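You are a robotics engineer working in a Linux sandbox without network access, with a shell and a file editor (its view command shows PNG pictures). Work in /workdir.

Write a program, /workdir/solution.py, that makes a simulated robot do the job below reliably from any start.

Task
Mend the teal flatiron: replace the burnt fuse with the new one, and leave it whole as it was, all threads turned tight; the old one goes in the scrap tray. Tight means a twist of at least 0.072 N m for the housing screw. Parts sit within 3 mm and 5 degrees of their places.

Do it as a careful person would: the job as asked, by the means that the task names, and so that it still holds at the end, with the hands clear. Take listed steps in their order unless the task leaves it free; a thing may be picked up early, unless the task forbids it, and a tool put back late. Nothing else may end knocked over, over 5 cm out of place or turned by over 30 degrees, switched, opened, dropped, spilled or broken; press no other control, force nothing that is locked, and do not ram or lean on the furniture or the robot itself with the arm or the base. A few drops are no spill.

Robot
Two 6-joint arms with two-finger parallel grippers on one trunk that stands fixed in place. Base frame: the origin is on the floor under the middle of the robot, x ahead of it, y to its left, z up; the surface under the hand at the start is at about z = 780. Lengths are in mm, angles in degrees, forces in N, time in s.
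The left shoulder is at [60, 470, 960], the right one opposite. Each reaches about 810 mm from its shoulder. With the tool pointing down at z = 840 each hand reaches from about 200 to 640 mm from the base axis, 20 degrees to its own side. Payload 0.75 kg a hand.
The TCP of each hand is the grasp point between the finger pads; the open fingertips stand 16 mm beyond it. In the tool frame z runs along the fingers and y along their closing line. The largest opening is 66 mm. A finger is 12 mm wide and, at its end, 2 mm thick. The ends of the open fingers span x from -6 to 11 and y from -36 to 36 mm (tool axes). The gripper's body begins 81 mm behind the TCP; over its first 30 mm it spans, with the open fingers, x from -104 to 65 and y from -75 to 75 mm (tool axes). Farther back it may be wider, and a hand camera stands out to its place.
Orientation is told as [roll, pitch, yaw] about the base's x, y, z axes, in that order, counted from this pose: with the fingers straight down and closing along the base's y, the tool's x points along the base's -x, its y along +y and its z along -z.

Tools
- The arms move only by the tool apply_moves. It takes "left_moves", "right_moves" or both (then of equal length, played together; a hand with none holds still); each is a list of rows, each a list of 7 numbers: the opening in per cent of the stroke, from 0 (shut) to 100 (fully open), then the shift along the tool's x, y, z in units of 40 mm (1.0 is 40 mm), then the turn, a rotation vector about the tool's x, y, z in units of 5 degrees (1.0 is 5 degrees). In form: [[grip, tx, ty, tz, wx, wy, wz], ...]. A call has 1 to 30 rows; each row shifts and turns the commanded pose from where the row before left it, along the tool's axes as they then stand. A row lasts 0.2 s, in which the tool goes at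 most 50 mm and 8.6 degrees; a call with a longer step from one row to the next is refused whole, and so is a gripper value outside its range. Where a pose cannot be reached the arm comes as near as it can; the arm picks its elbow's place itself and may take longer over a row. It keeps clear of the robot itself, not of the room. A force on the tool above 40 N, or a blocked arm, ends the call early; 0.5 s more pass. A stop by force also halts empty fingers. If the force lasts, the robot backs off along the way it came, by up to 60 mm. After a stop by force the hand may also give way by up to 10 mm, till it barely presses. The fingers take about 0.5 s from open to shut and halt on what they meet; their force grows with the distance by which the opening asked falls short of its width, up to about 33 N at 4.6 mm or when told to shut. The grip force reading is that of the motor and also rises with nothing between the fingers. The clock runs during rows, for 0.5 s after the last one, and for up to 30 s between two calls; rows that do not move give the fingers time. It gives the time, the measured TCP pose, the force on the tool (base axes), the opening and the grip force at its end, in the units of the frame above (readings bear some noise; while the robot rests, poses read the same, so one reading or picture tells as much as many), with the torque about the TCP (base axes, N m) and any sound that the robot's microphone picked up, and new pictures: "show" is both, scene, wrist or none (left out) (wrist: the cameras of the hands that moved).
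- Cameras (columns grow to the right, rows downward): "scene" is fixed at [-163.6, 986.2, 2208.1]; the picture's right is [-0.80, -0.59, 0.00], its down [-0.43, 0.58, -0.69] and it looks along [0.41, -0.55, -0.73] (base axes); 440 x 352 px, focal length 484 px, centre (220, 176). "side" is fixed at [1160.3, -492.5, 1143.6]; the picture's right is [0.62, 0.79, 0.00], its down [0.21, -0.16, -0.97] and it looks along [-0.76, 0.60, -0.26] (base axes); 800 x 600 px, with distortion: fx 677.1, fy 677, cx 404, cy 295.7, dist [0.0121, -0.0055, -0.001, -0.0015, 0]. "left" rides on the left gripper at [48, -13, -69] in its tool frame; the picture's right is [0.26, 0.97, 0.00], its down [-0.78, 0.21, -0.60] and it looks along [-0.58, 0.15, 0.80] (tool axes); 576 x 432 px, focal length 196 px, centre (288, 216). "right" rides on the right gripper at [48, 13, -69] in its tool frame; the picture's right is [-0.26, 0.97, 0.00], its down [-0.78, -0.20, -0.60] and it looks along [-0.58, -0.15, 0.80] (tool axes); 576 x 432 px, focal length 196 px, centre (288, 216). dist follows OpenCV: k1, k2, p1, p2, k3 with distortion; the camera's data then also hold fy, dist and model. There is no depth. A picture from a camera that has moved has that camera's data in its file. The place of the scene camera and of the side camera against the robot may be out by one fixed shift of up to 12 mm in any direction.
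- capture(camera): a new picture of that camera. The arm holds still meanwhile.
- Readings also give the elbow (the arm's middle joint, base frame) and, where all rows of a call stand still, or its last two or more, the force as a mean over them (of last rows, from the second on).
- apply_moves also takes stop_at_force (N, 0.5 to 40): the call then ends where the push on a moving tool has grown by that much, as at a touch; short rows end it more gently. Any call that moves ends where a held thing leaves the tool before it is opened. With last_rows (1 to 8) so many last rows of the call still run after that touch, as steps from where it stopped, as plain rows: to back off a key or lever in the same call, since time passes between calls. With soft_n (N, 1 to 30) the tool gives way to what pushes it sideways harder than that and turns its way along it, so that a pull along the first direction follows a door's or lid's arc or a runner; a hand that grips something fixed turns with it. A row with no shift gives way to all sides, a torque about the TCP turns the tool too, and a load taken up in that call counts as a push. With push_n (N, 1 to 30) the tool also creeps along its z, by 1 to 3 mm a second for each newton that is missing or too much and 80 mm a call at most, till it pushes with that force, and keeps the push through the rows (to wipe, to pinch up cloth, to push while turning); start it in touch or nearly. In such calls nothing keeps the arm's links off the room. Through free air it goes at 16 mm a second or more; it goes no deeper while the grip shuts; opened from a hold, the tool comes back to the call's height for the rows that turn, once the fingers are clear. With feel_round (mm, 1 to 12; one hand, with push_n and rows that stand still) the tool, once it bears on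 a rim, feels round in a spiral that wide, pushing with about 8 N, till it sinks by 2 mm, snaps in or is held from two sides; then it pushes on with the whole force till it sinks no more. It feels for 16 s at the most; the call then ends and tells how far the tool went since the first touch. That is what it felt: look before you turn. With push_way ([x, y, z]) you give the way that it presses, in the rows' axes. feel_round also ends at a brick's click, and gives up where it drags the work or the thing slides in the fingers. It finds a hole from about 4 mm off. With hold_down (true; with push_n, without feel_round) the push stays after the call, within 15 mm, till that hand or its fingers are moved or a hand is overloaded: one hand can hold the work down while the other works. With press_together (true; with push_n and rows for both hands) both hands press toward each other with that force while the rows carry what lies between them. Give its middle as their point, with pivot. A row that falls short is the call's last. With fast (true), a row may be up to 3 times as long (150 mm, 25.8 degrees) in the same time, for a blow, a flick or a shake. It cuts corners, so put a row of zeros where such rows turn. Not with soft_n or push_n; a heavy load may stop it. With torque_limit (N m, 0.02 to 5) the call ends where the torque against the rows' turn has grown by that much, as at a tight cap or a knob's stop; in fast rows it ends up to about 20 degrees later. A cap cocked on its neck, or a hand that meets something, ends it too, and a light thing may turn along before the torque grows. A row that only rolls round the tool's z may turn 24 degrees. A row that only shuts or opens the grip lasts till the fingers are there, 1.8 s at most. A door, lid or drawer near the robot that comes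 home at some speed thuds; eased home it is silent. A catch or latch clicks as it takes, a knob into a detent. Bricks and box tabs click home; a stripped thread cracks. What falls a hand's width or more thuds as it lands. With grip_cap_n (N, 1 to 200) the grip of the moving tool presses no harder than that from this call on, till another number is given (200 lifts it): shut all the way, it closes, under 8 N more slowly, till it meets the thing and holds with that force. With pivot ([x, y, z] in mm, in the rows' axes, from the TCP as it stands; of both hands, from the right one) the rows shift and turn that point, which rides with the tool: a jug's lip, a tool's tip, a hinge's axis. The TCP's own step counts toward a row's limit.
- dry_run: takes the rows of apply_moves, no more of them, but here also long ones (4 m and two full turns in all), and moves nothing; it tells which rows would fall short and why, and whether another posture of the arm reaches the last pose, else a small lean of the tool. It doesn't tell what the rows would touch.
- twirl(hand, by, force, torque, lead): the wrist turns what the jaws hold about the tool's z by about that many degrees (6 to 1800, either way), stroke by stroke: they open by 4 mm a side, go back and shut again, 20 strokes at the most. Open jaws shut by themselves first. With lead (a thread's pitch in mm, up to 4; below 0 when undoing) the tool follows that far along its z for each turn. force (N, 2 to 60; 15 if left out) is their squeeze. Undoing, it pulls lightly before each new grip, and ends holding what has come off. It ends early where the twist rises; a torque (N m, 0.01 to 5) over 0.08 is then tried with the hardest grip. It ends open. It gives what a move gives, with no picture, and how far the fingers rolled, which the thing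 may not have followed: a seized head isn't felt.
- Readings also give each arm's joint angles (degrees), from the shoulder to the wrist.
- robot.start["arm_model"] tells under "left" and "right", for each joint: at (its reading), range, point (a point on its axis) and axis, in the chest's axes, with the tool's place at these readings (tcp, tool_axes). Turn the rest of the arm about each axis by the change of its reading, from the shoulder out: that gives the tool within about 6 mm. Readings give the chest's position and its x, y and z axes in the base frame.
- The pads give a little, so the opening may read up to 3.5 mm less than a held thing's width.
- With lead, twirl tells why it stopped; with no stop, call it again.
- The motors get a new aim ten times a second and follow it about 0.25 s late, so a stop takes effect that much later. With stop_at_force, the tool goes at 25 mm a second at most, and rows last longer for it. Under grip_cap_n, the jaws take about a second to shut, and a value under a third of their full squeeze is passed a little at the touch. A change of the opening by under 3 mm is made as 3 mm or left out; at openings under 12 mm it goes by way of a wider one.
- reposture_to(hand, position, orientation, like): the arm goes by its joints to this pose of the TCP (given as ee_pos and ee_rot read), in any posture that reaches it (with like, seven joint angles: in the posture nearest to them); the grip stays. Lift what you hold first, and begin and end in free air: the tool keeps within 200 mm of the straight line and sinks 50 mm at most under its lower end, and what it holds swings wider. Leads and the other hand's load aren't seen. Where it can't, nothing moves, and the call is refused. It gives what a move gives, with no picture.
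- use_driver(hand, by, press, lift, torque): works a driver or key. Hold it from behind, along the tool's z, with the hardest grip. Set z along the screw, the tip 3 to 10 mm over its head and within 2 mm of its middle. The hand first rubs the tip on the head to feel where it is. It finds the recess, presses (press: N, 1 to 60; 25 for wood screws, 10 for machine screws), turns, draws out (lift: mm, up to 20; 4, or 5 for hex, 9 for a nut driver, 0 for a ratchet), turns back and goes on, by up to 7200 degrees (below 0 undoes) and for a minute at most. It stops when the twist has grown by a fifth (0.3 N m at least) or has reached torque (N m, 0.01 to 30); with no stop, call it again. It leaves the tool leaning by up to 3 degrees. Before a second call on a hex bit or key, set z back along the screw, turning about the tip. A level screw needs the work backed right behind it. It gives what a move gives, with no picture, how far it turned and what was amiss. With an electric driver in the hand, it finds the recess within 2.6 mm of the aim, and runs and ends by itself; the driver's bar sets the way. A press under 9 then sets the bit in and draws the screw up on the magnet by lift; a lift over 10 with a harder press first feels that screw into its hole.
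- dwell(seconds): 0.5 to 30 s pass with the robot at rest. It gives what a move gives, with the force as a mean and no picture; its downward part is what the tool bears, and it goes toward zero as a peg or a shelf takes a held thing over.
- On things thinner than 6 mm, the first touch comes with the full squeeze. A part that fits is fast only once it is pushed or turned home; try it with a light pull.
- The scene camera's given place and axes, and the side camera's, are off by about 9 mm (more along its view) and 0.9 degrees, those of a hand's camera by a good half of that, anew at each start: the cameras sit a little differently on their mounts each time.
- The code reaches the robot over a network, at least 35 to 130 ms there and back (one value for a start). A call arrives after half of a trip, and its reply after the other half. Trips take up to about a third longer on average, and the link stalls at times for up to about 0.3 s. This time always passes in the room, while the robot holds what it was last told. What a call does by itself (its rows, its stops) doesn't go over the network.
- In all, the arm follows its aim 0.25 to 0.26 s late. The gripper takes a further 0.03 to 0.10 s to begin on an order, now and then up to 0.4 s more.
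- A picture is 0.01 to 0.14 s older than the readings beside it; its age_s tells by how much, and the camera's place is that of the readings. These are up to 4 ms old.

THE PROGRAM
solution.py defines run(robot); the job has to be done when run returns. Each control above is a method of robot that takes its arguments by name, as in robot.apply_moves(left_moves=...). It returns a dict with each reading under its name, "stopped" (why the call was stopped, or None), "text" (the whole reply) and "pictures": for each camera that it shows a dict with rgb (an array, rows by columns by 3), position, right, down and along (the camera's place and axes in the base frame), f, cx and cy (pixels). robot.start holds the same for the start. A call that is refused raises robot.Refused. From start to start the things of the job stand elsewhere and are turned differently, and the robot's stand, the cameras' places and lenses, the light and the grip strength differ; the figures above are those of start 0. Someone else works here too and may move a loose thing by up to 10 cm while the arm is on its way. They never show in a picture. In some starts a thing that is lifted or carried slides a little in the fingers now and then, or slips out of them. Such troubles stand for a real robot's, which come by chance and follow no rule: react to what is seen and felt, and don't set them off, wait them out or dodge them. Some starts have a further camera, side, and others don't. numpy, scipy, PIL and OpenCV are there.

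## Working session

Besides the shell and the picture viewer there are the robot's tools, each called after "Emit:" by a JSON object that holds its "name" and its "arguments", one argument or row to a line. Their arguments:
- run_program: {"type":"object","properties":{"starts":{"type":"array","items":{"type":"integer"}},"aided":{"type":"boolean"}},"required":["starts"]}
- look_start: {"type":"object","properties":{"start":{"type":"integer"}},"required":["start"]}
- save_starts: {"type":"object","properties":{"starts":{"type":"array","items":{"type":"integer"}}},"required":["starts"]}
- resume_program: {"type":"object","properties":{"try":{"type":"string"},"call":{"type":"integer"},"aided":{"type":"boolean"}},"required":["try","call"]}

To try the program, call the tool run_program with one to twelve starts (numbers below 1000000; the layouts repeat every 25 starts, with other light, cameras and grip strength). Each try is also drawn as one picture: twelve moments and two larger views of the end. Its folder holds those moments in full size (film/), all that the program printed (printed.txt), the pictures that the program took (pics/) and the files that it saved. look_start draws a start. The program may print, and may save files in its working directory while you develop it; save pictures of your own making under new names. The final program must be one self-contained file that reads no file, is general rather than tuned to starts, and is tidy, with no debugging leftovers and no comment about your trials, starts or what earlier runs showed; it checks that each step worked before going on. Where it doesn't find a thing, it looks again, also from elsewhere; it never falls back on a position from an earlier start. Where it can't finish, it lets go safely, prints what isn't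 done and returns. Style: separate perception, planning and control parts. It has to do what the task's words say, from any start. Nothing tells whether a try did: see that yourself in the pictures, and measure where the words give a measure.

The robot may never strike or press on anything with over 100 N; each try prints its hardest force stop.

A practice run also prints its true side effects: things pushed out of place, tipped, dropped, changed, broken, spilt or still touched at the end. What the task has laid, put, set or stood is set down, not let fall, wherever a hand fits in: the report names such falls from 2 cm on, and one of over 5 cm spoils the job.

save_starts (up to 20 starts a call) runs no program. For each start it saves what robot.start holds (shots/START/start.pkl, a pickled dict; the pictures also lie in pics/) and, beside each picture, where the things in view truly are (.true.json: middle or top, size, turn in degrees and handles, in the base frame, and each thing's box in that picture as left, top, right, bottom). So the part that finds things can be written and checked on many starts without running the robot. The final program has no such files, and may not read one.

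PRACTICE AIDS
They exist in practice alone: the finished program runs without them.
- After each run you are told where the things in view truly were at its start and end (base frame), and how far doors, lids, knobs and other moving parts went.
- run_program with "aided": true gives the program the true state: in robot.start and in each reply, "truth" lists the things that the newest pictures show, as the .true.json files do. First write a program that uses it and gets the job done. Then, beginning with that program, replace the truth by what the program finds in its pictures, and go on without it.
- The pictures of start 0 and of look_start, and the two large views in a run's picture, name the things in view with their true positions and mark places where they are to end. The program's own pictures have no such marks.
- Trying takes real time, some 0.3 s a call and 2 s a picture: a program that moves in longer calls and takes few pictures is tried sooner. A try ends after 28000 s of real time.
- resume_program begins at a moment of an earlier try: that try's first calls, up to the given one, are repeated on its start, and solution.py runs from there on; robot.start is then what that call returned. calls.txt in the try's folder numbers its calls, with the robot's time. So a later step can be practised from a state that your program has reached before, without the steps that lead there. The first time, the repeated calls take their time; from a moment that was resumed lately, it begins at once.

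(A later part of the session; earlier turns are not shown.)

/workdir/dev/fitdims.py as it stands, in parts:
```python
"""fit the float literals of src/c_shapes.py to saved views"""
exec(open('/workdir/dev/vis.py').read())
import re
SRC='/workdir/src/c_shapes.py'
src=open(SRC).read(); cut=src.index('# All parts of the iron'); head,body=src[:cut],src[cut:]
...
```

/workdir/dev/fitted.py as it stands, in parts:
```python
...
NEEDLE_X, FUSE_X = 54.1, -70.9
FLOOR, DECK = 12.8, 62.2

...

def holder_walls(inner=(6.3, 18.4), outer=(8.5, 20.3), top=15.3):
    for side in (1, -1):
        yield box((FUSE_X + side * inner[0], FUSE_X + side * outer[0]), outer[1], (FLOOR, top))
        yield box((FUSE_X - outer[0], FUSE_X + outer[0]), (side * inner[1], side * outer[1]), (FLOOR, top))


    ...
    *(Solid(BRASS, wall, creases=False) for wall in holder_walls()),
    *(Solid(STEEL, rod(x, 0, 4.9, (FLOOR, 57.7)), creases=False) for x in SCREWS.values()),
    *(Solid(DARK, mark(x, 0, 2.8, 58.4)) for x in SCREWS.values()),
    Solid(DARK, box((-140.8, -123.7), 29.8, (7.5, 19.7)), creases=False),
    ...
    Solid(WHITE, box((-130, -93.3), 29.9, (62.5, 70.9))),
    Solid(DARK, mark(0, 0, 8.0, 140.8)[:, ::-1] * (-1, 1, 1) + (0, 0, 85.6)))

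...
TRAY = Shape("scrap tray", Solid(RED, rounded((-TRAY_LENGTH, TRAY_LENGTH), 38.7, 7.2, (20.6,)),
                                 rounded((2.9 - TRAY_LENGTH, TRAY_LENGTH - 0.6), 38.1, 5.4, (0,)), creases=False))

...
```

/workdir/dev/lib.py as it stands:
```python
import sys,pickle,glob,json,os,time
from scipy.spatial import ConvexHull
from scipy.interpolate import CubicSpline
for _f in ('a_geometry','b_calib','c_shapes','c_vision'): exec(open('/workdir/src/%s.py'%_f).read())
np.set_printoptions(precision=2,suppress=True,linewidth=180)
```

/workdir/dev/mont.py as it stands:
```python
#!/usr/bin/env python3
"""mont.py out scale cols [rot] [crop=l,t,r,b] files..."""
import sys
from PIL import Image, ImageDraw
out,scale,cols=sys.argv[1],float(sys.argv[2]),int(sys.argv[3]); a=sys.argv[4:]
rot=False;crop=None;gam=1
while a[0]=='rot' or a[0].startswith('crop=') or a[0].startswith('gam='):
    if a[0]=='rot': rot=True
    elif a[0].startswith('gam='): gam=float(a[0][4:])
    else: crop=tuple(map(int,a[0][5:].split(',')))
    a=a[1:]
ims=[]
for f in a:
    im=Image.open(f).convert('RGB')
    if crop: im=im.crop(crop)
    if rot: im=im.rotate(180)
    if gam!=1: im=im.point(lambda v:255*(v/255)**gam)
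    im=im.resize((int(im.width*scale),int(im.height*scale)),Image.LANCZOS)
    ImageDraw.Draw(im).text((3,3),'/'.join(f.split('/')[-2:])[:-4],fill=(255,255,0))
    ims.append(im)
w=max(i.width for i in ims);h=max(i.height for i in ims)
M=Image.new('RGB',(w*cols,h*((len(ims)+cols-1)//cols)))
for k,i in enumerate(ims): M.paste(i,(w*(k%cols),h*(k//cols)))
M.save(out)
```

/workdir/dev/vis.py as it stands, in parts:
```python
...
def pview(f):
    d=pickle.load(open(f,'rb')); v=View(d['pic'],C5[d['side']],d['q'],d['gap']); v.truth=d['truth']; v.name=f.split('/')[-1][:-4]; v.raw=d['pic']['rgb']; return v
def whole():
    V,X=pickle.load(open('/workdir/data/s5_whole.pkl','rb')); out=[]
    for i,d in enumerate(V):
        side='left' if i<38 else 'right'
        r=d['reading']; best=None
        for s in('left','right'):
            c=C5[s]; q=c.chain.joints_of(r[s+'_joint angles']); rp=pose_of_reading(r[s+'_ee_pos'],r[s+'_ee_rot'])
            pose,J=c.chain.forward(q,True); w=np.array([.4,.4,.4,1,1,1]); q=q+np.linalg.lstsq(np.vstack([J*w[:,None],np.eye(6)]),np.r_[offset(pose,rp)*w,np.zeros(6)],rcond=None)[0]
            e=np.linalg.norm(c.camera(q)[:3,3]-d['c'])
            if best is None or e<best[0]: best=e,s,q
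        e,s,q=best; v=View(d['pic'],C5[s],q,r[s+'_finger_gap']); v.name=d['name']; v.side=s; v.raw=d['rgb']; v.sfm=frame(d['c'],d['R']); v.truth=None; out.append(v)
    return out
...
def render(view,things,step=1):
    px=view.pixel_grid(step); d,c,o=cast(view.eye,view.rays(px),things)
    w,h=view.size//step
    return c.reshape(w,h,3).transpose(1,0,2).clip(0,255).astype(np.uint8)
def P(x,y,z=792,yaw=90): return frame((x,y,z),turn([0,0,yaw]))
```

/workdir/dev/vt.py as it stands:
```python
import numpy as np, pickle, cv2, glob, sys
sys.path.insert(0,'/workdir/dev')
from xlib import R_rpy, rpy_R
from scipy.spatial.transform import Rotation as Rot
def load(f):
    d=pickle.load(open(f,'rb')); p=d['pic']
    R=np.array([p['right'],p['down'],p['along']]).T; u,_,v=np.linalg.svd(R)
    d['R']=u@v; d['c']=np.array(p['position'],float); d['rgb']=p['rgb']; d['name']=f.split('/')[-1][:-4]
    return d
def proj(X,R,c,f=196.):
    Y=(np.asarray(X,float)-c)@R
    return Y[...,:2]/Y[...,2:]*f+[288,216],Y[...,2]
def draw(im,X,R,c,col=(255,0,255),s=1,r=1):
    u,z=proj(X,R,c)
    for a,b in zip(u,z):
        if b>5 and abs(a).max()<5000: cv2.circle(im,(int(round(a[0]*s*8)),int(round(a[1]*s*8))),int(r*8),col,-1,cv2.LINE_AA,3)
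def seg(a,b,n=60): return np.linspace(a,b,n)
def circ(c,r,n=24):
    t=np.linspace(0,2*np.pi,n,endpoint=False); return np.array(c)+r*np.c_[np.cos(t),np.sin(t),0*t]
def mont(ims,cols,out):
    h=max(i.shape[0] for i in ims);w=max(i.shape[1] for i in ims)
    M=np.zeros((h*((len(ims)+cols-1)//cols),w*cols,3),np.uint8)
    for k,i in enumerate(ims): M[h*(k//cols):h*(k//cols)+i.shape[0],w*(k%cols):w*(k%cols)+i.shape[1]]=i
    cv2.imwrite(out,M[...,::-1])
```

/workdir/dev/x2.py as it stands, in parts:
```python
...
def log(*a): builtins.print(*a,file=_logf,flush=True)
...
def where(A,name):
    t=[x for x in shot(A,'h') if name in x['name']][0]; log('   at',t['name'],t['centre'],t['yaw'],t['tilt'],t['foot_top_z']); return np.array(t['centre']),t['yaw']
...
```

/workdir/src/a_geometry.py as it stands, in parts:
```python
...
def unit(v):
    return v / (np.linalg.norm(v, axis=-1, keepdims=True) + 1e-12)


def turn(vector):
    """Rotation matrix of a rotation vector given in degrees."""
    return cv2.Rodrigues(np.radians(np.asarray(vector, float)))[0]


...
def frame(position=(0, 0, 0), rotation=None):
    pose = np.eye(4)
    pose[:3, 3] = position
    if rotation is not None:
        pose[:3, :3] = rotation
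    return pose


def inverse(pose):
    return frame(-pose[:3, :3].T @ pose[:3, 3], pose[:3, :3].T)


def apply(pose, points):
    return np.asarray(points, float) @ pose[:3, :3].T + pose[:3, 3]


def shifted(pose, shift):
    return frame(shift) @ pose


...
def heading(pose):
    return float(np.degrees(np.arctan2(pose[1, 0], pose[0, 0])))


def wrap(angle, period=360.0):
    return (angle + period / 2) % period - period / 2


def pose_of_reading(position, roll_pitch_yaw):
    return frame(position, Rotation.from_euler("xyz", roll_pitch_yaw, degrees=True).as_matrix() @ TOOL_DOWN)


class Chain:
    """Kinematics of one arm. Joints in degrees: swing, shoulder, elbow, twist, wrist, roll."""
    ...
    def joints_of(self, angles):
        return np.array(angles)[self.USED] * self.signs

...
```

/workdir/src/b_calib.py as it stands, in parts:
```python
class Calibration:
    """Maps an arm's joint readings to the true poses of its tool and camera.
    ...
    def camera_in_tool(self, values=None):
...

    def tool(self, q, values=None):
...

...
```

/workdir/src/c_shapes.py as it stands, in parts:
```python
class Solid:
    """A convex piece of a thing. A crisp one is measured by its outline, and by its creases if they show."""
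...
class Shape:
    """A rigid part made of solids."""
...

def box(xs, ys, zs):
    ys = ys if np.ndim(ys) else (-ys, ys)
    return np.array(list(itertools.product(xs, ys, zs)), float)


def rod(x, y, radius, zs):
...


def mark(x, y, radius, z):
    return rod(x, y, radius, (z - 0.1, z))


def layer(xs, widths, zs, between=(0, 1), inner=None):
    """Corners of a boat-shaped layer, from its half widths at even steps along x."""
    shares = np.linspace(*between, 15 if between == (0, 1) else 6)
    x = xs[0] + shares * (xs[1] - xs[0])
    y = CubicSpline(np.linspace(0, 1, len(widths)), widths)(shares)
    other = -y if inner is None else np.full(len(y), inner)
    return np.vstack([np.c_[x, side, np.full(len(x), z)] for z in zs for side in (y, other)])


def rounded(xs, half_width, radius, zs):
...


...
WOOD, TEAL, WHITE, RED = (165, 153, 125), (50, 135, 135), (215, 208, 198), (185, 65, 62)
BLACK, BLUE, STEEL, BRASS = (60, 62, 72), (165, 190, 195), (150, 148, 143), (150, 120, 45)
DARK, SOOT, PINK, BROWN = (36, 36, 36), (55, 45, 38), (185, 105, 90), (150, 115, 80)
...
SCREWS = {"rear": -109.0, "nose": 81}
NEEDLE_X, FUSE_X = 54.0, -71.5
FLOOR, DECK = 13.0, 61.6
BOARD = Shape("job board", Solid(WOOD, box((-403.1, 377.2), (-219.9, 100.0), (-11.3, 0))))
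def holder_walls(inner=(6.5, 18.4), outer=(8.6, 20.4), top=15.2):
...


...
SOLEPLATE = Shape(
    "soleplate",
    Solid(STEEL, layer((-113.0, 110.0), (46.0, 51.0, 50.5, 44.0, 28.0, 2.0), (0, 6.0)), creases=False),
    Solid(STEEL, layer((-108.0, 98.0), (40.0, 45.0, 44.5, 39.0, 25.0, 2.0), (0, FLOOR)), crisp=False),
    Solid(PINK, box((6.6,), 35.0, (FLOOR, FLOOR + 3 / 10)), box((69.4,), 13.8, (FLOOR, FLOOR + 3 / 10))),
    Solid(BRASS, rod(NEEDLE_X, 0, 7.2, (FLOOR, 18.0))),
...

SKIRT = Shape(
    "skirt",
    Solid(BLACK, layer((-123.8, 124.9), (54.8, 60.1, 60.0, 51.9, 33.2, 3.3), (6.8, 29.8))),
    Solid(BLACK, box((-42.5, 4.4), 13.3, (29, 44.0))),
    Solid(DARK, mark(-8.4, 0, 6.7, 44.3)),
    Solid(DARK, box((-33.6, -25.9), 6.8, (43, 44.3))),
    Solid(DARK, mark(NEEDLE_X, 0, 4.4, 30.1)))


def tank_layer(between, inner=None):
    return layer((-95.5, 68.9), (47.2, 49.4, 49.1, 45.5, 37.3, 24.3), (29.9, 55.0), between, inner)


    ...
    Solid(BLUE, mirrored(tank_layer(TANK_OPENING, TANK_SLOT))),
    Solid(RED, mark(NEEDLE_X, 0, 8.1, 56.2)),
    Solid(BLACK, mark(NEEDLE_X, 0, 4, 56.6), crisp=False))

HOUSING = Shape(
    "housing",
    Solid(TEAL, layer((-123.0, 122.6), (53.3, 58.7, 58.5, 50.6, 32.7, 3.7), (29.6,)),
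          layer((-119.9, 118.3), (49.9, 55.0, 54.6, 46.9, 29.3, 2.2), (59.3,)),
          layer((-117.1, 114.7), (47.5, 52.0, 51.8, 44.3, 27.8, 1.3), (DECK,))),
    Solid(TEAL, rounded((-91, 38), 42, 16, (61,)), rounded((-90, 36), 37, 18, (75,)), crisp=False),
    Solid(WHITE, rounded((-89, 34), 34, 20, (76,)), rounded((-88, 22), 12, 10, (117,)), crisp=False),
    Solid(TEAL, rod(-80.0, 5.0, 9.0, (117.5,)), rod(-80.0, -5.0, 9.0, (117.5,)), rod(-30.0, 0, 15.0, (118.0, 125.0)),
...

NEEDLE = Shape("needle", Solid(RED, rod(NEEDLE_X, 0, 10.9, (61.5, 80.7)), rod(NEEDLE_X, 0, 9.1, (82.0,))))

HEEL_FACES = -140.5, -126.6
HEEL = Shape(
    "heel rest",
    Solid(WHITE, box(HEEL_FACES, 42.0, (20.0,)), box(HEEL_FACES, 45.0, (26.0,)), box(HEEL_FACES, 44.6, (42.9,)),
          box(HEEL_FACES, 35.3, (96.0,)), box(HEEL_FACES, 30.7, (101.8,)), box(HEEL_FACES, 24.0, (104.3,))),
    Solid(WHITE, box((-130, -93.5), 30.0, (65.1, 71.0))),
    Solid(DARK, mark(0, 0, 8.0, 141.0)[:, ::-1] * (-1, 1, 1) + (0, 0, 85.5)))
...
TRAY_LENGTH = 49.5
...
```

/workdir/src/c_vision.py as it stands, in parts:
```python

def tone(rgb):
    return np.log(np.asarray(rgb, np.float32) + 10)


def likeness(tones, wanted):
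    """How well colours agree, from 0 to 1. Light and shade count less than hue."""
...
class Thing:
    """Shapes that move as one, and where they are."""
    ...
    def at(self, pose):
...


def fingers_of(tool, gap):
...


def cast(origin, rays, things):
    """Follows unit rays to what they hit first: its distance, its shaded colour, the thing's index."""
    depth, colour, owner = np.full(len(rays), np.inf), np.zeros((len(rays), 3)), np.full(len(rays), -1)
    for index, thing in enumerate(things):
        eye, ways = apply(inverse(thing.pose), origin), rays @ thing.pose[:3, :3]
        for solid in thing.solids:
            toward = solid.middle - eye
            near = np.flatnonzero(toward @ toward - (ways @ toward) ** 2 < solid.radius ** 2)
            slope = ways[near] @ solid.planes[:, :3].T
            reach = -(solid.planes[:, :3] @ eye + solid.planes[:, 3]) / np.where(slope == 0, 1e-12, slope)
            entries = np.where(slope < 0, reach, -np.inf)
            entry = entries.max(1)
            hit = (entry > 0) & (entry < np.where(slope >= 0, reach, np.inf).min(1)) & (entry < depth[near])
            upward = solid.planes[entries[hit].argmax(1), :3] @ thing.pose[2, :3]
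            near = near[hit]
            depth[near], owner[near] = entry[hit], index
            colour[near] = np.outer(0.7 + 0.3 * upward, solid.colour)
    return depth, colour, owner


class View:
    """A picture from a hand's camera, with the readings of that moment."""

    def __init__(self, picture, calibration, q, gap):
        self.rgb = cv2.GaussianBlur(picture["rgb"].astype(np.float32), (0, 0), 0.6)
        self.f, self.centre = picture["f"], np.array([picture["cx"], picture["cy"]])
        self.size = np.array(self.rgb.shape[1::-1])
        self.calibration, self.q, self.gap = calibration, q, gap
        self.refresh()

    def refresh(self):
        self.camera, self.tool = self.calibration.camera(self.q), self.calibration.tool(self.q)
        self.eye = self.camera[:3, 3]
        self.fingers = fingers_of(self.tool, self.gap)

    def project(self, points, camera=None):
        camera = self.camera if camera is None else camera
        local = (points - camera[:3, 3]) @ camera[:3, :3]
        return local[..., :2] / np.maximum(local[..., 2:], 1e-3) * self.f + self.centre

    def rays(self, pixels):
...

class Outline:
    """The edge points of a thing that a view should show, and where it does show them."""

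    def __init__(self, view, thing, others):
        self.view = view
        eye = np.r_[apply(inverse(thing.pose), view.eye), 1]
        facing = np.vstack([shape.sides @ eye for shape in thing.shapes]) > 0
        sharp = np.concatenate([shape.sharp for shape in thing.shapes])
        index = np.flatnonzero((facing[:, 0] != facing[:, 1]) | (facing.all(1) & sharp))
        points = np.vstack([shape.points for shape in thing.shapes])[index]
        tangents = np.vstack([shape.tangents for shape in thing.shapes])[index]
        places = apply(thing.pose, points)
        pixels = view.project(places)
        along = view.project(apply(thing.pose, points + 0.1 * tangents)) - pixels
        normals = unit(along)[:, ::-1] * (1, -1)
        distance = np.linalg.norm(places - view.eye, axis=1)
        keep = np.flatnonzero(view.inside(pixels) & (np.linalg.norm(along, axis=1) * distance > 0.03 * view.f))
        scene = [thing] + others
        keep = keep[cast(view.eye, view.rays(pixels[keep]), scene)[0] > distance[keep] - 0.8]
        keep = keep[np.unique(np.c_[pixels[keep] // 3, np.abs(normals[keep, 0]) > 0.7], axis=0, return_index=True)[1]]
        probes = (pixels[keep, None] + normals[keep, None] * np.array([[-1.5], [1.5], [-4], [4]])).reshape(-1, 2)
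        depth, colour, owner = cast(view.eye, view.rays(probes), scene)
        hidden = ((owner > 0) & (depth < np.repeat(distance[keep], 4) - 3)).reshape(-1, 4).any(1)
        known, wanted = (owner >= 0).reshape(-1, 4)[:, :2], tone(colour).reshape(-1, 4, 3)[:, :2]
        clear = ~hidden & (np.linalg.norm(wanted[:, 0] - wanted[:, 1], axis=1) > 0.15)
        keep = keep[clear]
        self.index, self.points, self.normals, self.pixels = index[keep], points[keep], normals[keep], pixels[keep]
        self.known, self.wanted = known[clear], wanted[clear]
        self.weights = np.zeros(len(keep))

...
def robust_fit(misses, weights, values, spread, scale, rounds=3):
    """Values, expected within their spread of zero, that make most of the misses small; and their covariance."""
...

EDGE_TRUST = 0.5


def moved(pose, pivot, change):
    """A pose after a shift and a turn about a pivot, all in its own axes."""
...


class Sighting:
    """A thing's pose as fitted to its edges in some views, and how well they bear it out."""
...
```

View /workdir/v/m.png

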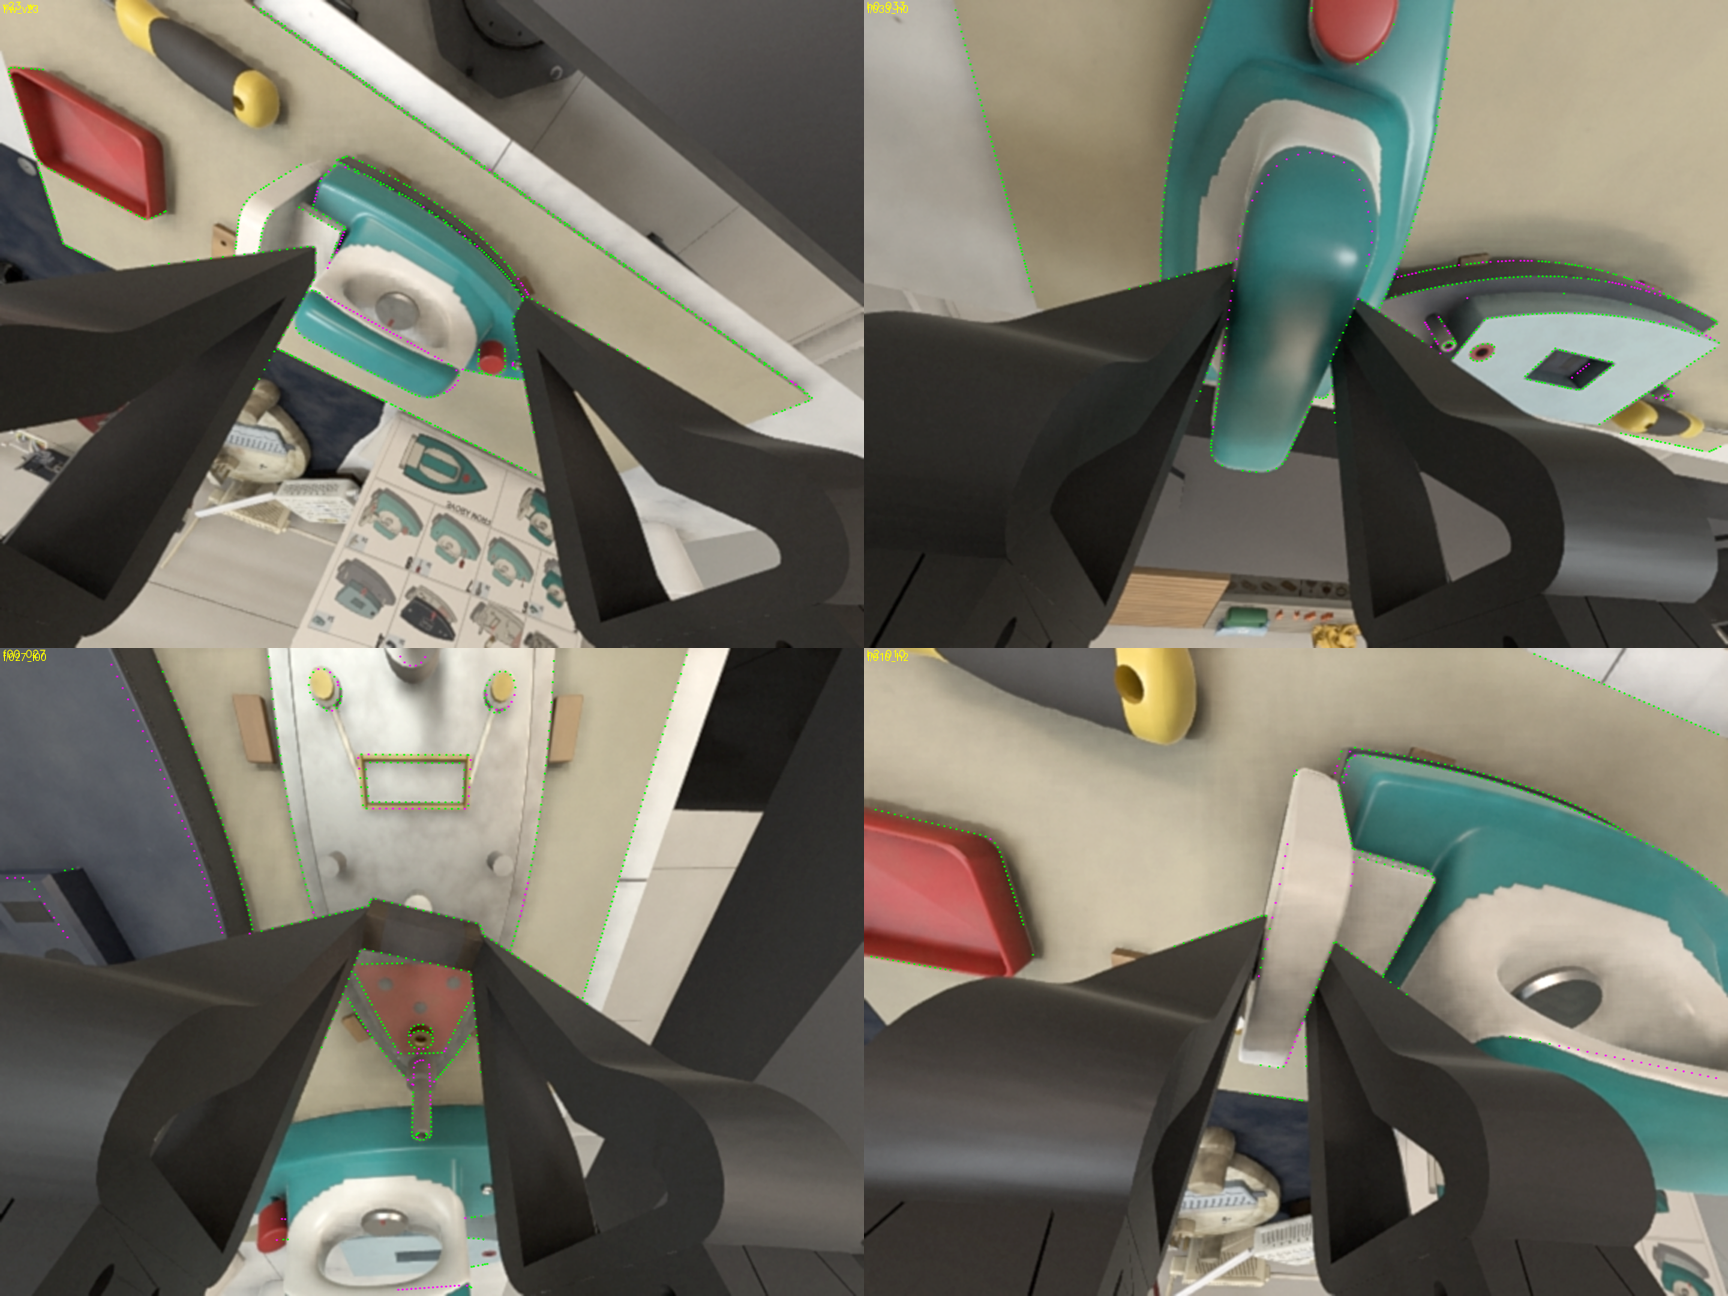

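```bash
cd /workdir; python3 dev/mont.py v/m.png 0.75 3 crop=200,0,950,650 gam=0.7 v/f/026_k00.png v/f/026_k04.png v/f/033_k0.png v/f/026_k02.png v/f/w_v43.png v/f/012_r2.png
```

```text
(no output)
```

View /workdir/v/m.png

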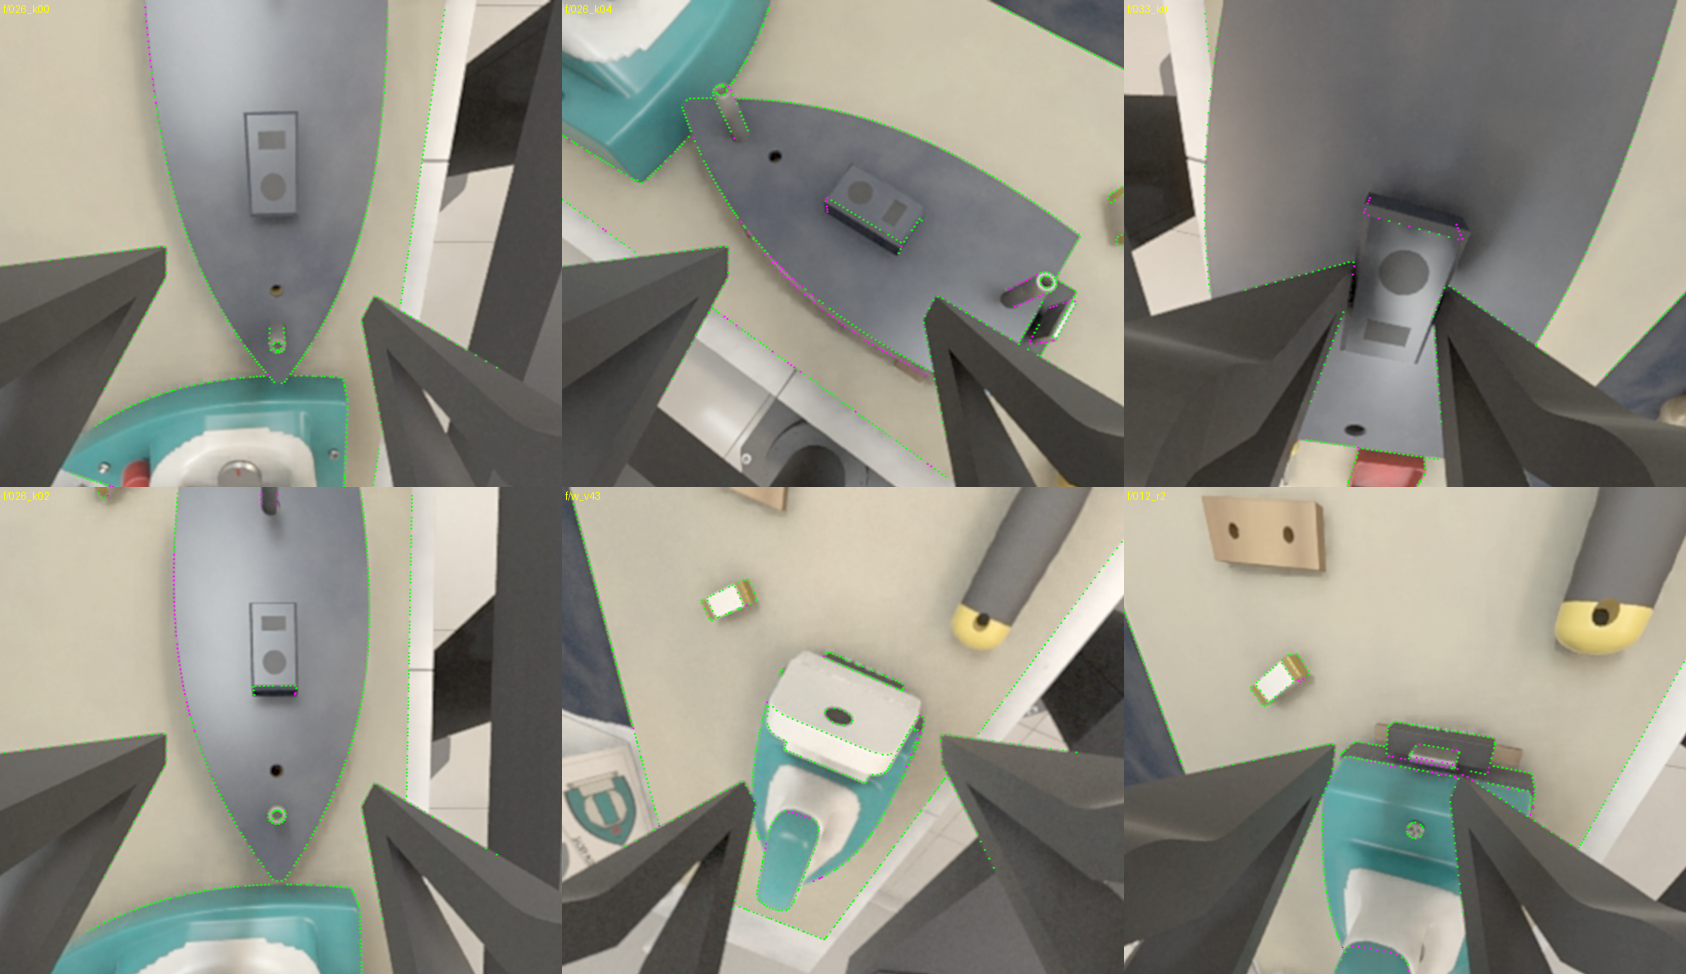

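```bash
cd /workdir; cp dev/fitted.py src/c_shapes.py; python3 - <<'E'
import re
s=open('/workdir/src/c_shapes.py').read()
def sub(a,b,new):
    global s
    i=s.index(a); j=s.index(b,i); s=s[:i]+new+s[j:]
sub('def mark(','def layer(','''def mark(x, y, radius, z):
    return rod(x, y, radius, (z, z + PAINT))


''')
s=s.replace("def box(xs, ys, zs):","PAINT = 0.1\n\n\ndef box(xs, ys, zs):")
s=s.replace("(FLOOR, FLOOR + 3 / 10)","(FLOOR, FLOOR + PAINT)")
s=s.replace("def holder_walls(inner=(6.3, 18.4), outer=(8.5, 20.3), top=15.3):","def holder_walls(inner=(6.6, 18.5), outer=(7.9, 20.0), top=15.3):")
s=s.replace("FLOOR, DECK = 12.8, 62.2","FLOOR, POST_TOP, SKIRT_TOP, BOX_TOP, TANK_TOP, DECK = 12.8, 57.9, 30.0, 44.3, 55.3, 62.0")
s=s.replace("(FLOOR, 57.7)","(FLOOR, POST_TOP)").replace("2.8, 58.4)","2.8, POST_TOP)")
sub('SKIRT = Shape(','def tank_layer','''SKIRT = Shape(
    "skirt",
    Solid(BLACK, layer((-123.7, 125.0), (54.8, 60.1, 59.9, 51.8, 33.2, 3.3), (SKIRT_TOP,)),
          layer((-123.7, 125.0), (54.8, 60.1, 59.9, 51.8, 33.2, 3.3), (6.7,))),
    Solid(BLACK, box((-43.3, 5.5), 13.7, (SKIRT_TOP,)), box((-42.3, 4.5), 12.8, (BOX_TOP,))),
    Solid(DARK, mark(-8.3, 0, 6.8, BOX_TOP)),
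    Solid(DARK, box((-33.9, -26.0), 6.9, (BOX_TOP, BOX_TOP + PAINT))),
    Solid(DARK, mark(NEEDLE_X, 0, 4.4, SKIRT_TOP)))


''')
s=s.replace("(29.9, 55.0), between","(SKIRT_TOP, TANK_TOP), between")
s=s.replace("mark(NEEDLE_X, 0, 8.1, 56.2)","rod(NEEDLE_X, 0, 8.1, (TANK_TOP, TANK_TOP + 1))").replace("mark(NEEDLE_X, 0, 4, 56.6)","mark(NEEDLE_X, 0, 4, TANK_TOP + 1)")
sub("    Solid(WHITE, rounded((-89, 34), 34, 20, (76,))","NEEDLE = Shape",'''    Solid(WHITE, rounded((-89, 34), 34, 20, (76,)), rounded((-87, 24), 13, 10, (121,)), crisp=False),
    Solid(TEAL, rounded((-88.0, -40), 14.5, 7.0, (122.0,)), rod(11.0, 0, 14.0, (122.0,)),
          rounded((-87.7, -40), 14.6, 8.0, (126.0,)), rod(8.0, 0, 14.5, (126.0,)),
          rounded((-85.5, -40), 13.7, 9.5, (130.2,)), rod(4.0, 0, 13.7, (130.9,)),
          rounded((-77.9, -40), 8.6, 6.1, (134.0,)), rod(1.0, 0, 8.5, (133.6,)), creases=False))

''')
s=s.replace("mark(0, 0, 8.0, 140.8)[:, ::-1] * (-1, 1, 1) + (0, 0, 85.6)","mark(85.6, 0, 8.0, HEEL_FACES[0] - PAINT)[:, ::-1]")
s=s.replace("rounded((2.9 - TRAY_LENGTH, TRAY_LENGTH - 0.6), 38.1, 5.4, (0,))","rounded((1 - TRAY_LENGTH, TRAY_LENGTH - 1), 38.1, 6, (0,))")
open('/workdir/src/c_shapes.py','w').write(s)
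E
time python3 dev/fitdims.py "[(4,4),(3,4),(4,4),(4,4),(3,4),(3,3),(3,3),(2,2),(2,2)]" | tail -2; cp dev/fitted.py src/c_shapes.py; sed -n '/^# All parts/,$p' src/c_shapes.py
```

```text
2 burnt fu 0.70 finger 0.94 heel res 0.87 housing 0.81 job boar 0.96 needle 0.90 new fuse 0.90 scrap tr 0.88 screws 0.89 skirt 0.73 soleplat 0.74 tank 0.94
{'left': array([ 0., -0.,  0., -0., -0.,  0.]), 'right': array([-0.2,  0.1, -0.2, -0.1,  0. ,  0.2])}
# All parts of the iron are given where they sit in it: x toward its nose, z up from the job board.
SCREWS = {"rear": -107.9, "nose": 81}
NEEDLE_X, FUSE_X = 54.1, -70.8
FLOOR, POST_TOP, SKIRT_TOP, BOX_TOP, TANK_TOP, DECK = 12.9, 58.2, 29.8, 43.9, 55.0, 63.0

BOARD = Shape("job board", Solid(WOOD, box((-403.1, 377.2), (-219.9, 100.0), (-11.4, 0))))


def holder_walls(inner=(6.3, 18.3), outer=(8.5, 20.3), top=15.0):
    for side in (1, -1):
        yield box((FUSE_X + side * inner[0], FUSE_X + side * outer[0]), outer[1], (FLOOR, top))
        yield box((FUSE_X - outer[0], FUSE_X + outer[0]), (side * inner[1], side * outer[1]), (FLOOR, top))


def fuse_piece(ys):
    half = 6.2
    return box((FUSE_X - half, FUSE_X + half), ys, (FLOOR, 23.9))


SOLEPLATE = Shape(
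    "soleplate",
    Solid(STEEL, layer((-113.3, 111.5), (47.4, 51.7, 51.1, 44.3, 28.4, 3.5), (0, 6.8)), creases=False),
    Solid(STEEL, layer((-108.0, 98.0), (40.0, 45.0, 44.5, 39.0, 25.0, 2.0), (0, FLOOR)), crisp=False),
    Solid(PINK, box((6.9,), 35.6, (FLOOR, FLOOR + PAINT)), box((69.9,), 13.9, (FLOOR, FLOOR + PAINT))),
    Solid(BRASS, rod(NEEDLE_X, 0, 7.1, (FLOOR, 18.5))),
    *(Solid(BRASS, rod(-95.9, side * 28.5, 4.9, (15, 18.1))) for side in (1, -1)),
    *(Solid(BRASS, wall, creases=False) for wall in holder_walls()),
    *(Solid(STEEL, rod(x, 0, 4.9, (FLOOR, POST_TOP)), creases=False) for x in SCREWS.values()),
    *(Solid(DARK, mark(x, 0, 2.8, POST_TOP)) for x in SCREWS.values()),
    Solid(DARK, box((-140.7, -123.6), 29.8, (7.0, 19.7)), creases=False),
    Solid(STEEL, box((-134.0, -131.9), 12.0, (19, 38.0))))

FUSE_END, FUSE_CAP = 18.1, 12.5
BURNT_FUSE = Shape("burnt fuse", Solid(SOOT, fuse_piece(FUSE_END), creases=False))
NEW_FUSE = Shape(
    "new fuse",
    Solid(WHITE, fuse_piece(FUSE_CAP)),
    *(Solid(BRASS, fuse_piece((side * FUSE_CAP, side * FUSE_END)), creases=False) for side in (1, -1)))

SKIRT = Shape(
    "skirt",
    Solid(BLACK, layer((-123.6, 124.9), (54.9, 60.2, 60.0, 51.9, 33.4, 3.6), (SKIRT_TOP,)),
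          layer((-123.4, 125.2), (55.0, 59.8, 59.9, 51.5, 32.5, 3.3), (6.2,))),
    Solid(BLACK, box((-42.8, 7.2), 14.0, (SKIRT_TOP,)), box((-43.5, 5.2), 12.1, (BOX_TOP,))),
    Solid(DARK, mark(-8.0, 0, 7.0, BOX_TOP)),
    Solid(DARK, box((-34.0, -26.0), 7.0, (BOX_TOP, BOX_TOP + PAINT))),
    Solid(DARK, mark(NEEDLE_X, 0, 4.4, SKIRT_TOP)))


def tank_layer(between, inner=None):
    return layer((-95.6, 68.8), (47.2, 49.4, 49.1, 45.5, 37.3, 24.3), (SKIRT_TOP, TANK_TOP), between, inner)


TANK_OPENING, TANK_SLOT = (31.4 / 100, 62.9 / 100), 15.0
TANK = Shape(
    "tank",
    Solid(BLUE, tank_layer((0, TANK_OPENING[0]))),
    Solid(BLUE, tank_layer((TANK_OPENING[1], 1))),
    Solid(BLUE, tank_layer(TANK_OPENING, TANK_SLOT)),
    Solid(BLUE, mirrored(tank_layer(TANK_OPENING, TANK_SLOT))),
    Solid(RED, rod(NEEDLE_X, 0, 7.9, (TANK_TOP, TANK_TOP + 1))),
    Solid(BLACK, mark(NEEDLE_X, 0, 4, TANK_TOP + 1), crisp=False))

HOUSING = Shape(
    "housing",
    Solid(TEAL, layer((-122.5, 122.4), (53.2, 58.6, 58.4, 50.6, 32.7, 3.8), (29.5,)),
          layer((-119.5, 118.5), (49.8, 55.0, 54.6, 46.9, 29.3, 2.1), (59.3,)),
          layer((-115.4, 111.0), (44.3, 49.6, 51.7, 43.8, 24.9, 0.1), (DECK,))),
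    Solid(TEAL, rounded((-91, 38), 42, 16, (61,)), rounded((-90, 36), 37, 18, (75,)), crisp=False),
    Solid(WHITE, rounded((-89, 34), 34, 20, (76,)), rounded((-87, 24), 13, 10, (121,)), crisp=False),
    Solid(TEAL, rounded((-88.1, -40), 14.1, 6.8, (122.7,)), rod(10.2, 0, 14.4, (122.8,)),
          rounded((-87.7, -40), 14.6, 9.4, (125.9,)), rod(6.2, 0, 14.8, (126.0,)),
          rounded((-85.7, -40), 13.8, 10.7, (130.0,)), rod(1.7, 0, 13.9, (130.6,)),
          rounded((-76.3, -40), 10.0, 7.4, (133.4,)), rod(0.1, 0, 9.9, (133.2,)), creases=False))

NEEDLE = Shape("needle", Solid(RED, rod(NEEDLE_X, 0, 10.9, (61.4, 80.8)), rod(NEEDLE_X, 0, 9.1, (81.7,))))

HEEL_FACES = -140.4, -126.4
HEEL = Shape(
    "heel rest",
    Solid(WHITE, box(HEEL_FACES, 42.6, (18.8,)), box(HEEL_FACES, 44.8, (26.4,)), box(HEEL_FACES, 44.5, (42.9,)),
          box(HEEL_FACES, 35.4, (95.8,)), box(HEEL_FACES, 30.1, (102.3,)), box(HEEL_FACES, 22.9, (104.3,))),
    Solid(WHITE, box((-130, -93.3), 29.9, (62.4, 70.9))),
    Solid(DARK, mark(85.0, 0, 8.0, HEEL_FACES[0] - PAINT)[:, ::-1]))

SCREW_HEADS = Shape("screws", *(Solid(STEEL, rod(x, 0, 3.9, (DECK, 65.0)), creases=False) for x in SCREWS.values()))

TRAY_LENGTH = 48.8
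TRAY = Shape("scrap tray", Solid(RED, rounded((-TRAY_LENGTH, TRAY_LENGTH), 38.6, 6.1, (20.3,)),
                                 rounded((1 - TRAY_LENGTH, TRAY_LENGTH - 1), 38.2, 6, (0,)), creases=False))

# The finger on the tool's +y side when the hand is shut.
FINGER_WAIST = box((-14.3, 15.9), (3.6, 17.7), (-20,))
FINGER = Shape(
    "finger",
    Solid(DARK, box((-1.5, 8.4), (0.2, 1.9), (16.7,)), FINGER_WAIST, creases=False),
    Solid(DARK, FINGER_WAIST, box((-14, 22), (1, 28), (-36,)), box((-18, 27), (1, 32), (-50, -66)), crisp=False))
real	1m59.320s
user	2m55.553s
sys	0m6.341s
```

```bash
cd /workdir; python3 - <<'E'
s=open('/workdir/src/c_shapes.py').read()
s=s.replace("55.0, 63.0","55.0, 62.0")
s=s.replace('''SCREW_HEADS = Shape("screws", *(Solid(STEEL, rod(x, 0, 3.9, (DECK, 65.0)), creases=False) for x in SCREWS.values()))''','''HEADS = {end: Shape(end + " screw", Solid(STEEL, rod(x, 0, 3.9, (DECK, 65.2)), creases=False))
         for end, x in SCREWS.items()}''')
s=s.replace('''TRAY_LENGTH = 48.8
TRAY = Shape("scrap tray", Solid(RED, rounded((-TRAY_LENGTH, TRAY_LENGTH), 38.6, 6.1, (20.3,)),
                                 rounded((1 - TRAY_LENGTH, TRAY_LENGTH - 1), 38.2, 6, (0,)), creases=False))''','''TRAY = Shape("scrap tray", Solid(RED, rounded((-48.8, 48.8), 38.6, 6.1, (0, 20.6)), creases=False))
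TRAY_FLOOR = 4.0''')
open('/workdir/src/c_shapes.py','w').write(s)

s=open('/workdir/src/c_vision.py').read()
def sub(a,b,new):
    global s
    i=s.index(a); j=s.index(b,i) if b else len(s); s=s[:i]+new+s[j:]
sub('def cast(','class Outline','''def cast(origin, rays, things):
    """Follows unit rays to what they hit first: its distance, its colour, the light on it, the thing's index."""
    count = len(rays)
    depth, colour, light, owner = np.full(count, np.inf), np.zeros((count, 3)), np.ones(count), np.full(count, -1)
    for index, thing in enumerate(things):
        eye, ways = apply(inverse(thing.pose), origin), rays @ thing.pose[:3, :3]
        for solid in thing.solids:
            toward = solid.middle - eye
            near = np.flatnonzero(toward @ toward - (ways @ toward) ** 2 < solid.radius ** 2)
            slope = ways[near] @ solid.planes[:, :3].T
            reach = -(solid.planes[:, :3] @ eye + solid.planes[:, 3]) / np.where(slope == 0, 1e-12, slope)
            entries = np.where(slope < 0, reach, -np.inf)
            entry = entries.max(1)
            hit = (entry > 0) & (entry < np.where(slope >= 0, reach, np.inf).min(1)) & (entry < depth[near])
            near = near[hit]
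            depth[near], colour[near], owner[near] = entry[hit], solid.colour, index
            light[near] = 0.7 + 0.3 * solid.planes[entries[hit].argmax(1), :3] @ thing.pose[2, :3]
    return depth, colour, light, owner


class View:
    """What a hand's camera sees at given joint readings and opening."""

    def __init__(self, picture, calibration, q, gap):
        self.rgb = picture["rgb"]
        self.f, self.centre = picture["f"], np.array([picture["cx"], picture["cy"]])
        self.size = np.array(self.rgb.shape[1::-1])
        self.calibration, self.q, self.gap = calibration, q, gap
        self.refresh()

    def refresh(self):
        self.camera, self.tool = self.calibration.camera(self.q), self.calibration.tool(self.q)
        self.eye = self.camera[:3, 3]
        self.fingers = fingers_of(self.tool, self.gap)

    def project(self, points, camera=None):
        camera = self.camera if camera is None else camera
        local = (points - camera[:3, 3]) @ camera[:3, :3]
        return local[..., :2] / np.maximum(local[..., 2:], 1e-3) * self.f + self.centre

    def rays(self, pixels):
        return unit(np.c_[(pixels - self.centre) / self.f, np.ones(len(pixels))]) @ self.camera[:3, :3].T

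    def inside(self, pixels, margin=4):
        return ((pixels > margin) & (pixels < self.size - margin)).all(-1)

    def colours(self, pixels):
        grid = (pixels - 0.5).astype(np.float32).reshape(len(pixels), -1, 2)
        found = cv2.remap(self.rgb, grid, None, cv2.INTER_LINEAR, borderMode=cv2.BORDER_REPLICATE)
        return found.reshape(*pixels.shape[:-1], 3)

    def pixel_grid(self, step):
        return np.mgrid[step / 2:self.size[0]:step, step / 2:self.size[1]:step].reshape(2, -1).T

    def develop(self, gains):
        """Smooths the grain and applies colour gains."""
        self.rgb = cv2.GaussianBlur(self.rgb.astype(np.float32), (0, 0), 0.6) * np.float32(gains)

    def balance(self, board, others):
        """Takes the camera's colour cast and exposure out, going by the bare board. Returns the gains."""
        pixels = self.pixel_grid(10)
        bare = cast(self.eye, self.rays(pixels), [board] + others + self.fingers)[3] == 0
        if bare.sum() >= 25:
            gains = np.array(WOOD) / np.maximum(np.median(self.colours(pixels[bare]), axis=0), 1)
            if np.ptp(np.log(gains)) < 0.45 and abs(np.log(gains.mean())) < 0.8:
                self.rgb = self.rgb * np.float32(gains)
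                return gains
        return np.ones(3)


''')
s=s.replace("depth, colour, owner = cast(view.eye, view.rays(probes), scene)","depth, colour, light, owner = cast(view.eye, view.rays(probes), scene)")
s=s.replace("tone(colour).reshape(-1, 4, 3)","tone(colour * light[:, None]).reshape(-1, 4, 3)")
s=s.replace('''

EDGE_TRUST = 0.5
''','')
s=s.replace("def tone(rgb):","EDGE_TRUST = 0.5\n\n\ndef tone(rgb):")
s+='''

def patches(eye, thing, board):
    """Spots on a thing and on the board round it, as seen from a point, and their colours."""
    middle, radius = apply(thing.pose, thing.middle), np.linalg.norm(np.ptp(thing.corners, axis=0)) * 0.6
    across = np.linalg.svd((middle - eye)[None])[2][1:]
    rays = unit(middle - eye + np.mgrid[-1:1:26j, -1:1:26j].reshape(2, -1).T @ across * radius)
    depth, colour, _, owner = cast(eye, rays, [thing])
    own = owner == 0
    round_it = ndimage.binary_dilation(own.reshape(26, 26), iterations=2).ravel() & ~own & (rays[:, 2] < -0.1)
    depth[round_it], colour[round_it] = (board.pose[2, 3] - eye[2]) / rays[round_it, 2], WOOD
    used = own | round_it
    return eye + rays[used] * depth[used, None], colour[used]


def candidates(views, thing, board, screens, radius, turns, count=4):
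    """The poses within a radius and a set of turns at which a thing's colours fit the views best."""
    size = np.linalg.norm(np.ptp(thing.corners, axis=0))
    step = np.clip(size / 20, 3, 10)
    axis = np.arange(-(radius // step), radius // step + 1) * step
    shifts = np.stack(np.meshgrid(axis, axis, [0], indexing="ij"), -1).reshape(-1, 3)
    middle = apply(thing.pose, thing.middle)
    poses = [frame(middle, turn([0, 0, angle])) @ frame(-middle) @ thing.pose for angle in turns]
    scores = np.zeros((len(poses), len(shifts)))
    for view in views:
        covered = cast(view.eye, view.rays(view.pixel_grid(4)), screens + view.fingers)[3] >= 0
        shown = np.kron(~covered.reshape(view.size // 4).T, np.ones((4, 4), np.float32))
        tones, maps = tone(view.rgb), {}
        moves = np.float32(shifts @ view.camera[:3, :3])[:, None]
        for score, pose in zip(scores, poses):
            places, colours = patches(view.eye, thing.at(pose), board)
            kinds, kind, counts = np.unique(colours, axis=0, return_inverse=True, return_counts=True)
            for index, colour in enumerate(map(tuple, kinds)):
                if colour not in maps:
                    maps[colour] = np.float32((likeness(tones, tone(np.array(colour) * 0.9)) - 0.35) * shown)
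                local = np.float32(apply(inverse(view.camera), places[kind.ravel() == index])) + moves
                pixels = local[..., :2] / np.maximum(local[..., 2:], 1) * np.float32(view.f) + np.float32(view.centre)
                found = np.concatenate([cv2.remap(maps[colour], part, None, cv2.INTER_NEAREST)
                                        for part in np.array_split(pixels, len(pixels) // 30000 + 1)])
                score += found.mean(1) * np.sqrt(counts[index]) / np.sqrt(counts).sum()
    found = []
    for _ in range(count):
        k, i = np.unravel_index(scores.argmax(), scores.shape)
        if scores[k, i] > 0.02:
            found.append((scores[k, i], shifted(poses[k], shifts[i])))
        scores[np.ix_(np.abs(wrap(np.array(turns) - turns[k])) < 35,
                      np.linalg.norm(shifts - shifts[i], axis=1) < size / 4)] = -1
    return found


def calibrate(calibration, outlines, finger_outlines, things, spreads, scale):
    """Fits an arm's calibration, and the poses of some things, to edges found in its views.

    outlines holds one list of Outlines for each thing; finger_outlines holds (Outline, which finger).
    """
    count = len(calibration.SPREAD)
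    views = {id(outline.view): outline.view for group in outlines for outline in group}

    def poses(values):
        return [moved(thing.pose, thing.middle, change) for thing, change in zip(things, values[count:].reshape(-1, 6))]

    def misses(values):
        cameras = {key: calibration.camera(view.q, values[:count]) for key, view in views.items()}
        mount = calibration.camera_in_tool(values[:count])
        return np.concatenate(
            [outline.misses(pose, cameras[id(outline.view)])
             for group, pose in zip(outlines, poses(values)) for outline in group]
            + [outline.misses(fingers_of(np.eye(4), outline.view.gap)[k].pose, mount) for outline, k in finger_outlines])

    weights = np.concatenate([outline.weights * 0.3 for group in outlines for outline in group]
                             + [outline.weights * 0.3 for outline, _ in finger_outlines])
    values = robust_fit(misses, weights, np.r_[calibration.values, np.zeros(6 * len(things))],
                        np.r_[calibration.SPREAD, np.ravel(spreads)], scale)[0]
    calibration.values = values[:count]
    for thing, pose in zip(things, poses(values)):
        thing.pose = pose
    for view in views.values():
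        view.refresh()
'''
open('/workdir/src/c_vision.py','w').write(s)
s=open('/workdir/dev/vis.py').read()
s=s.replace("v.truth=d['truth']","v.develop(1); v.truth=d['truth']").replace("v.name=d['name']","v.develop(1); v.name=d['name']").replace("d,c,o=cast(view.eye,view.rays(px),things)","d,c,l,o=cast(view.eye,view.rays(px),things); c=c*l[:,None]")
open('/workdir/dev/vis.py','w').write(s)
E
sed -i 's/^from scipy.interpolate import CubicSpline/from scipy.interpolate import CubicSpline\nfrom scipy import ndimage/' dev/lib.py
cat > dev/t2.py <<'E'
exec(open('/workdir/dev/vis.py').read())
# first find, uncalibrated, from the start pictures of all layouts
WHOLE=[SOLEPLATE,SKIRT,HOUSING,NEEDLE,HEEL]+list(HEADS.values())
for st in range(0,25,2):
    d=pickle.load(open('/workdir/shots/%d/start.pkl'%st,'rb')); t=[x for x in json.load(open('/workdir/shots/%d/pics/000_scene.true.json'%st)) if 'skirt' in x['name']]
    out=[]
    for s in('left','right'):
        ch=Chain(d['arm_model'][s],np.array([0,0,960.])); p=d['pictures'][s]; rp=pose_of_reading(d[s+'_ee_pos'],d[s+'_ee_rot'])
        cam=frame(p['position'],Rotation.from_matrix(np.array([p['right'],p['down'],p['along']]).T).as_matrix())
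        v=View(p,Calibration(ch,inverse(rp)@cam),ch.joints_of(d[s+'_joint angles']),66); v.develop(1)
        iron=Thing(WHOLE,P(450,50,792,0)); board=Thing([BOARD],P(450,50)); t0=time.time()
        c=candidates([v],iron,board,[],280,np.arange(0,360,10)); t1=time.time()-t0
        r=[(Sighting([v],iron.at(p),[],[10,10,15,4,4,6],(10,8,5,3,2)),sc) for sc,p in c]
        out.append(' '.join('%.2f/%.2f/%d(%d,%d,%d)'%(sc,x.quality,x.count,*x.pose[:2,3],heading(x.pose)) for x,sc in r[:2])+' %.1fs'%t1)
    print(st,t[0]['centre'][:2] if t else None,' | '.join(out))
E
python3 dev/t2.py
```

```text
Traceback (most recent call last):
  File "/workdir/dev/t2.py", line 5, in <module>
    d=pickle.load(open('/workdir/shots/%d/start.pkl'%st,'rb')); t=[x for x in json.load(open('/workdir/shots/%d/pics/000_scene.true.json'%st)) if 'skirt' in x['name']]
                                                                                                                                                             ~^^^^^^^^
TypeError: string indices must be integers, not 'str'
```

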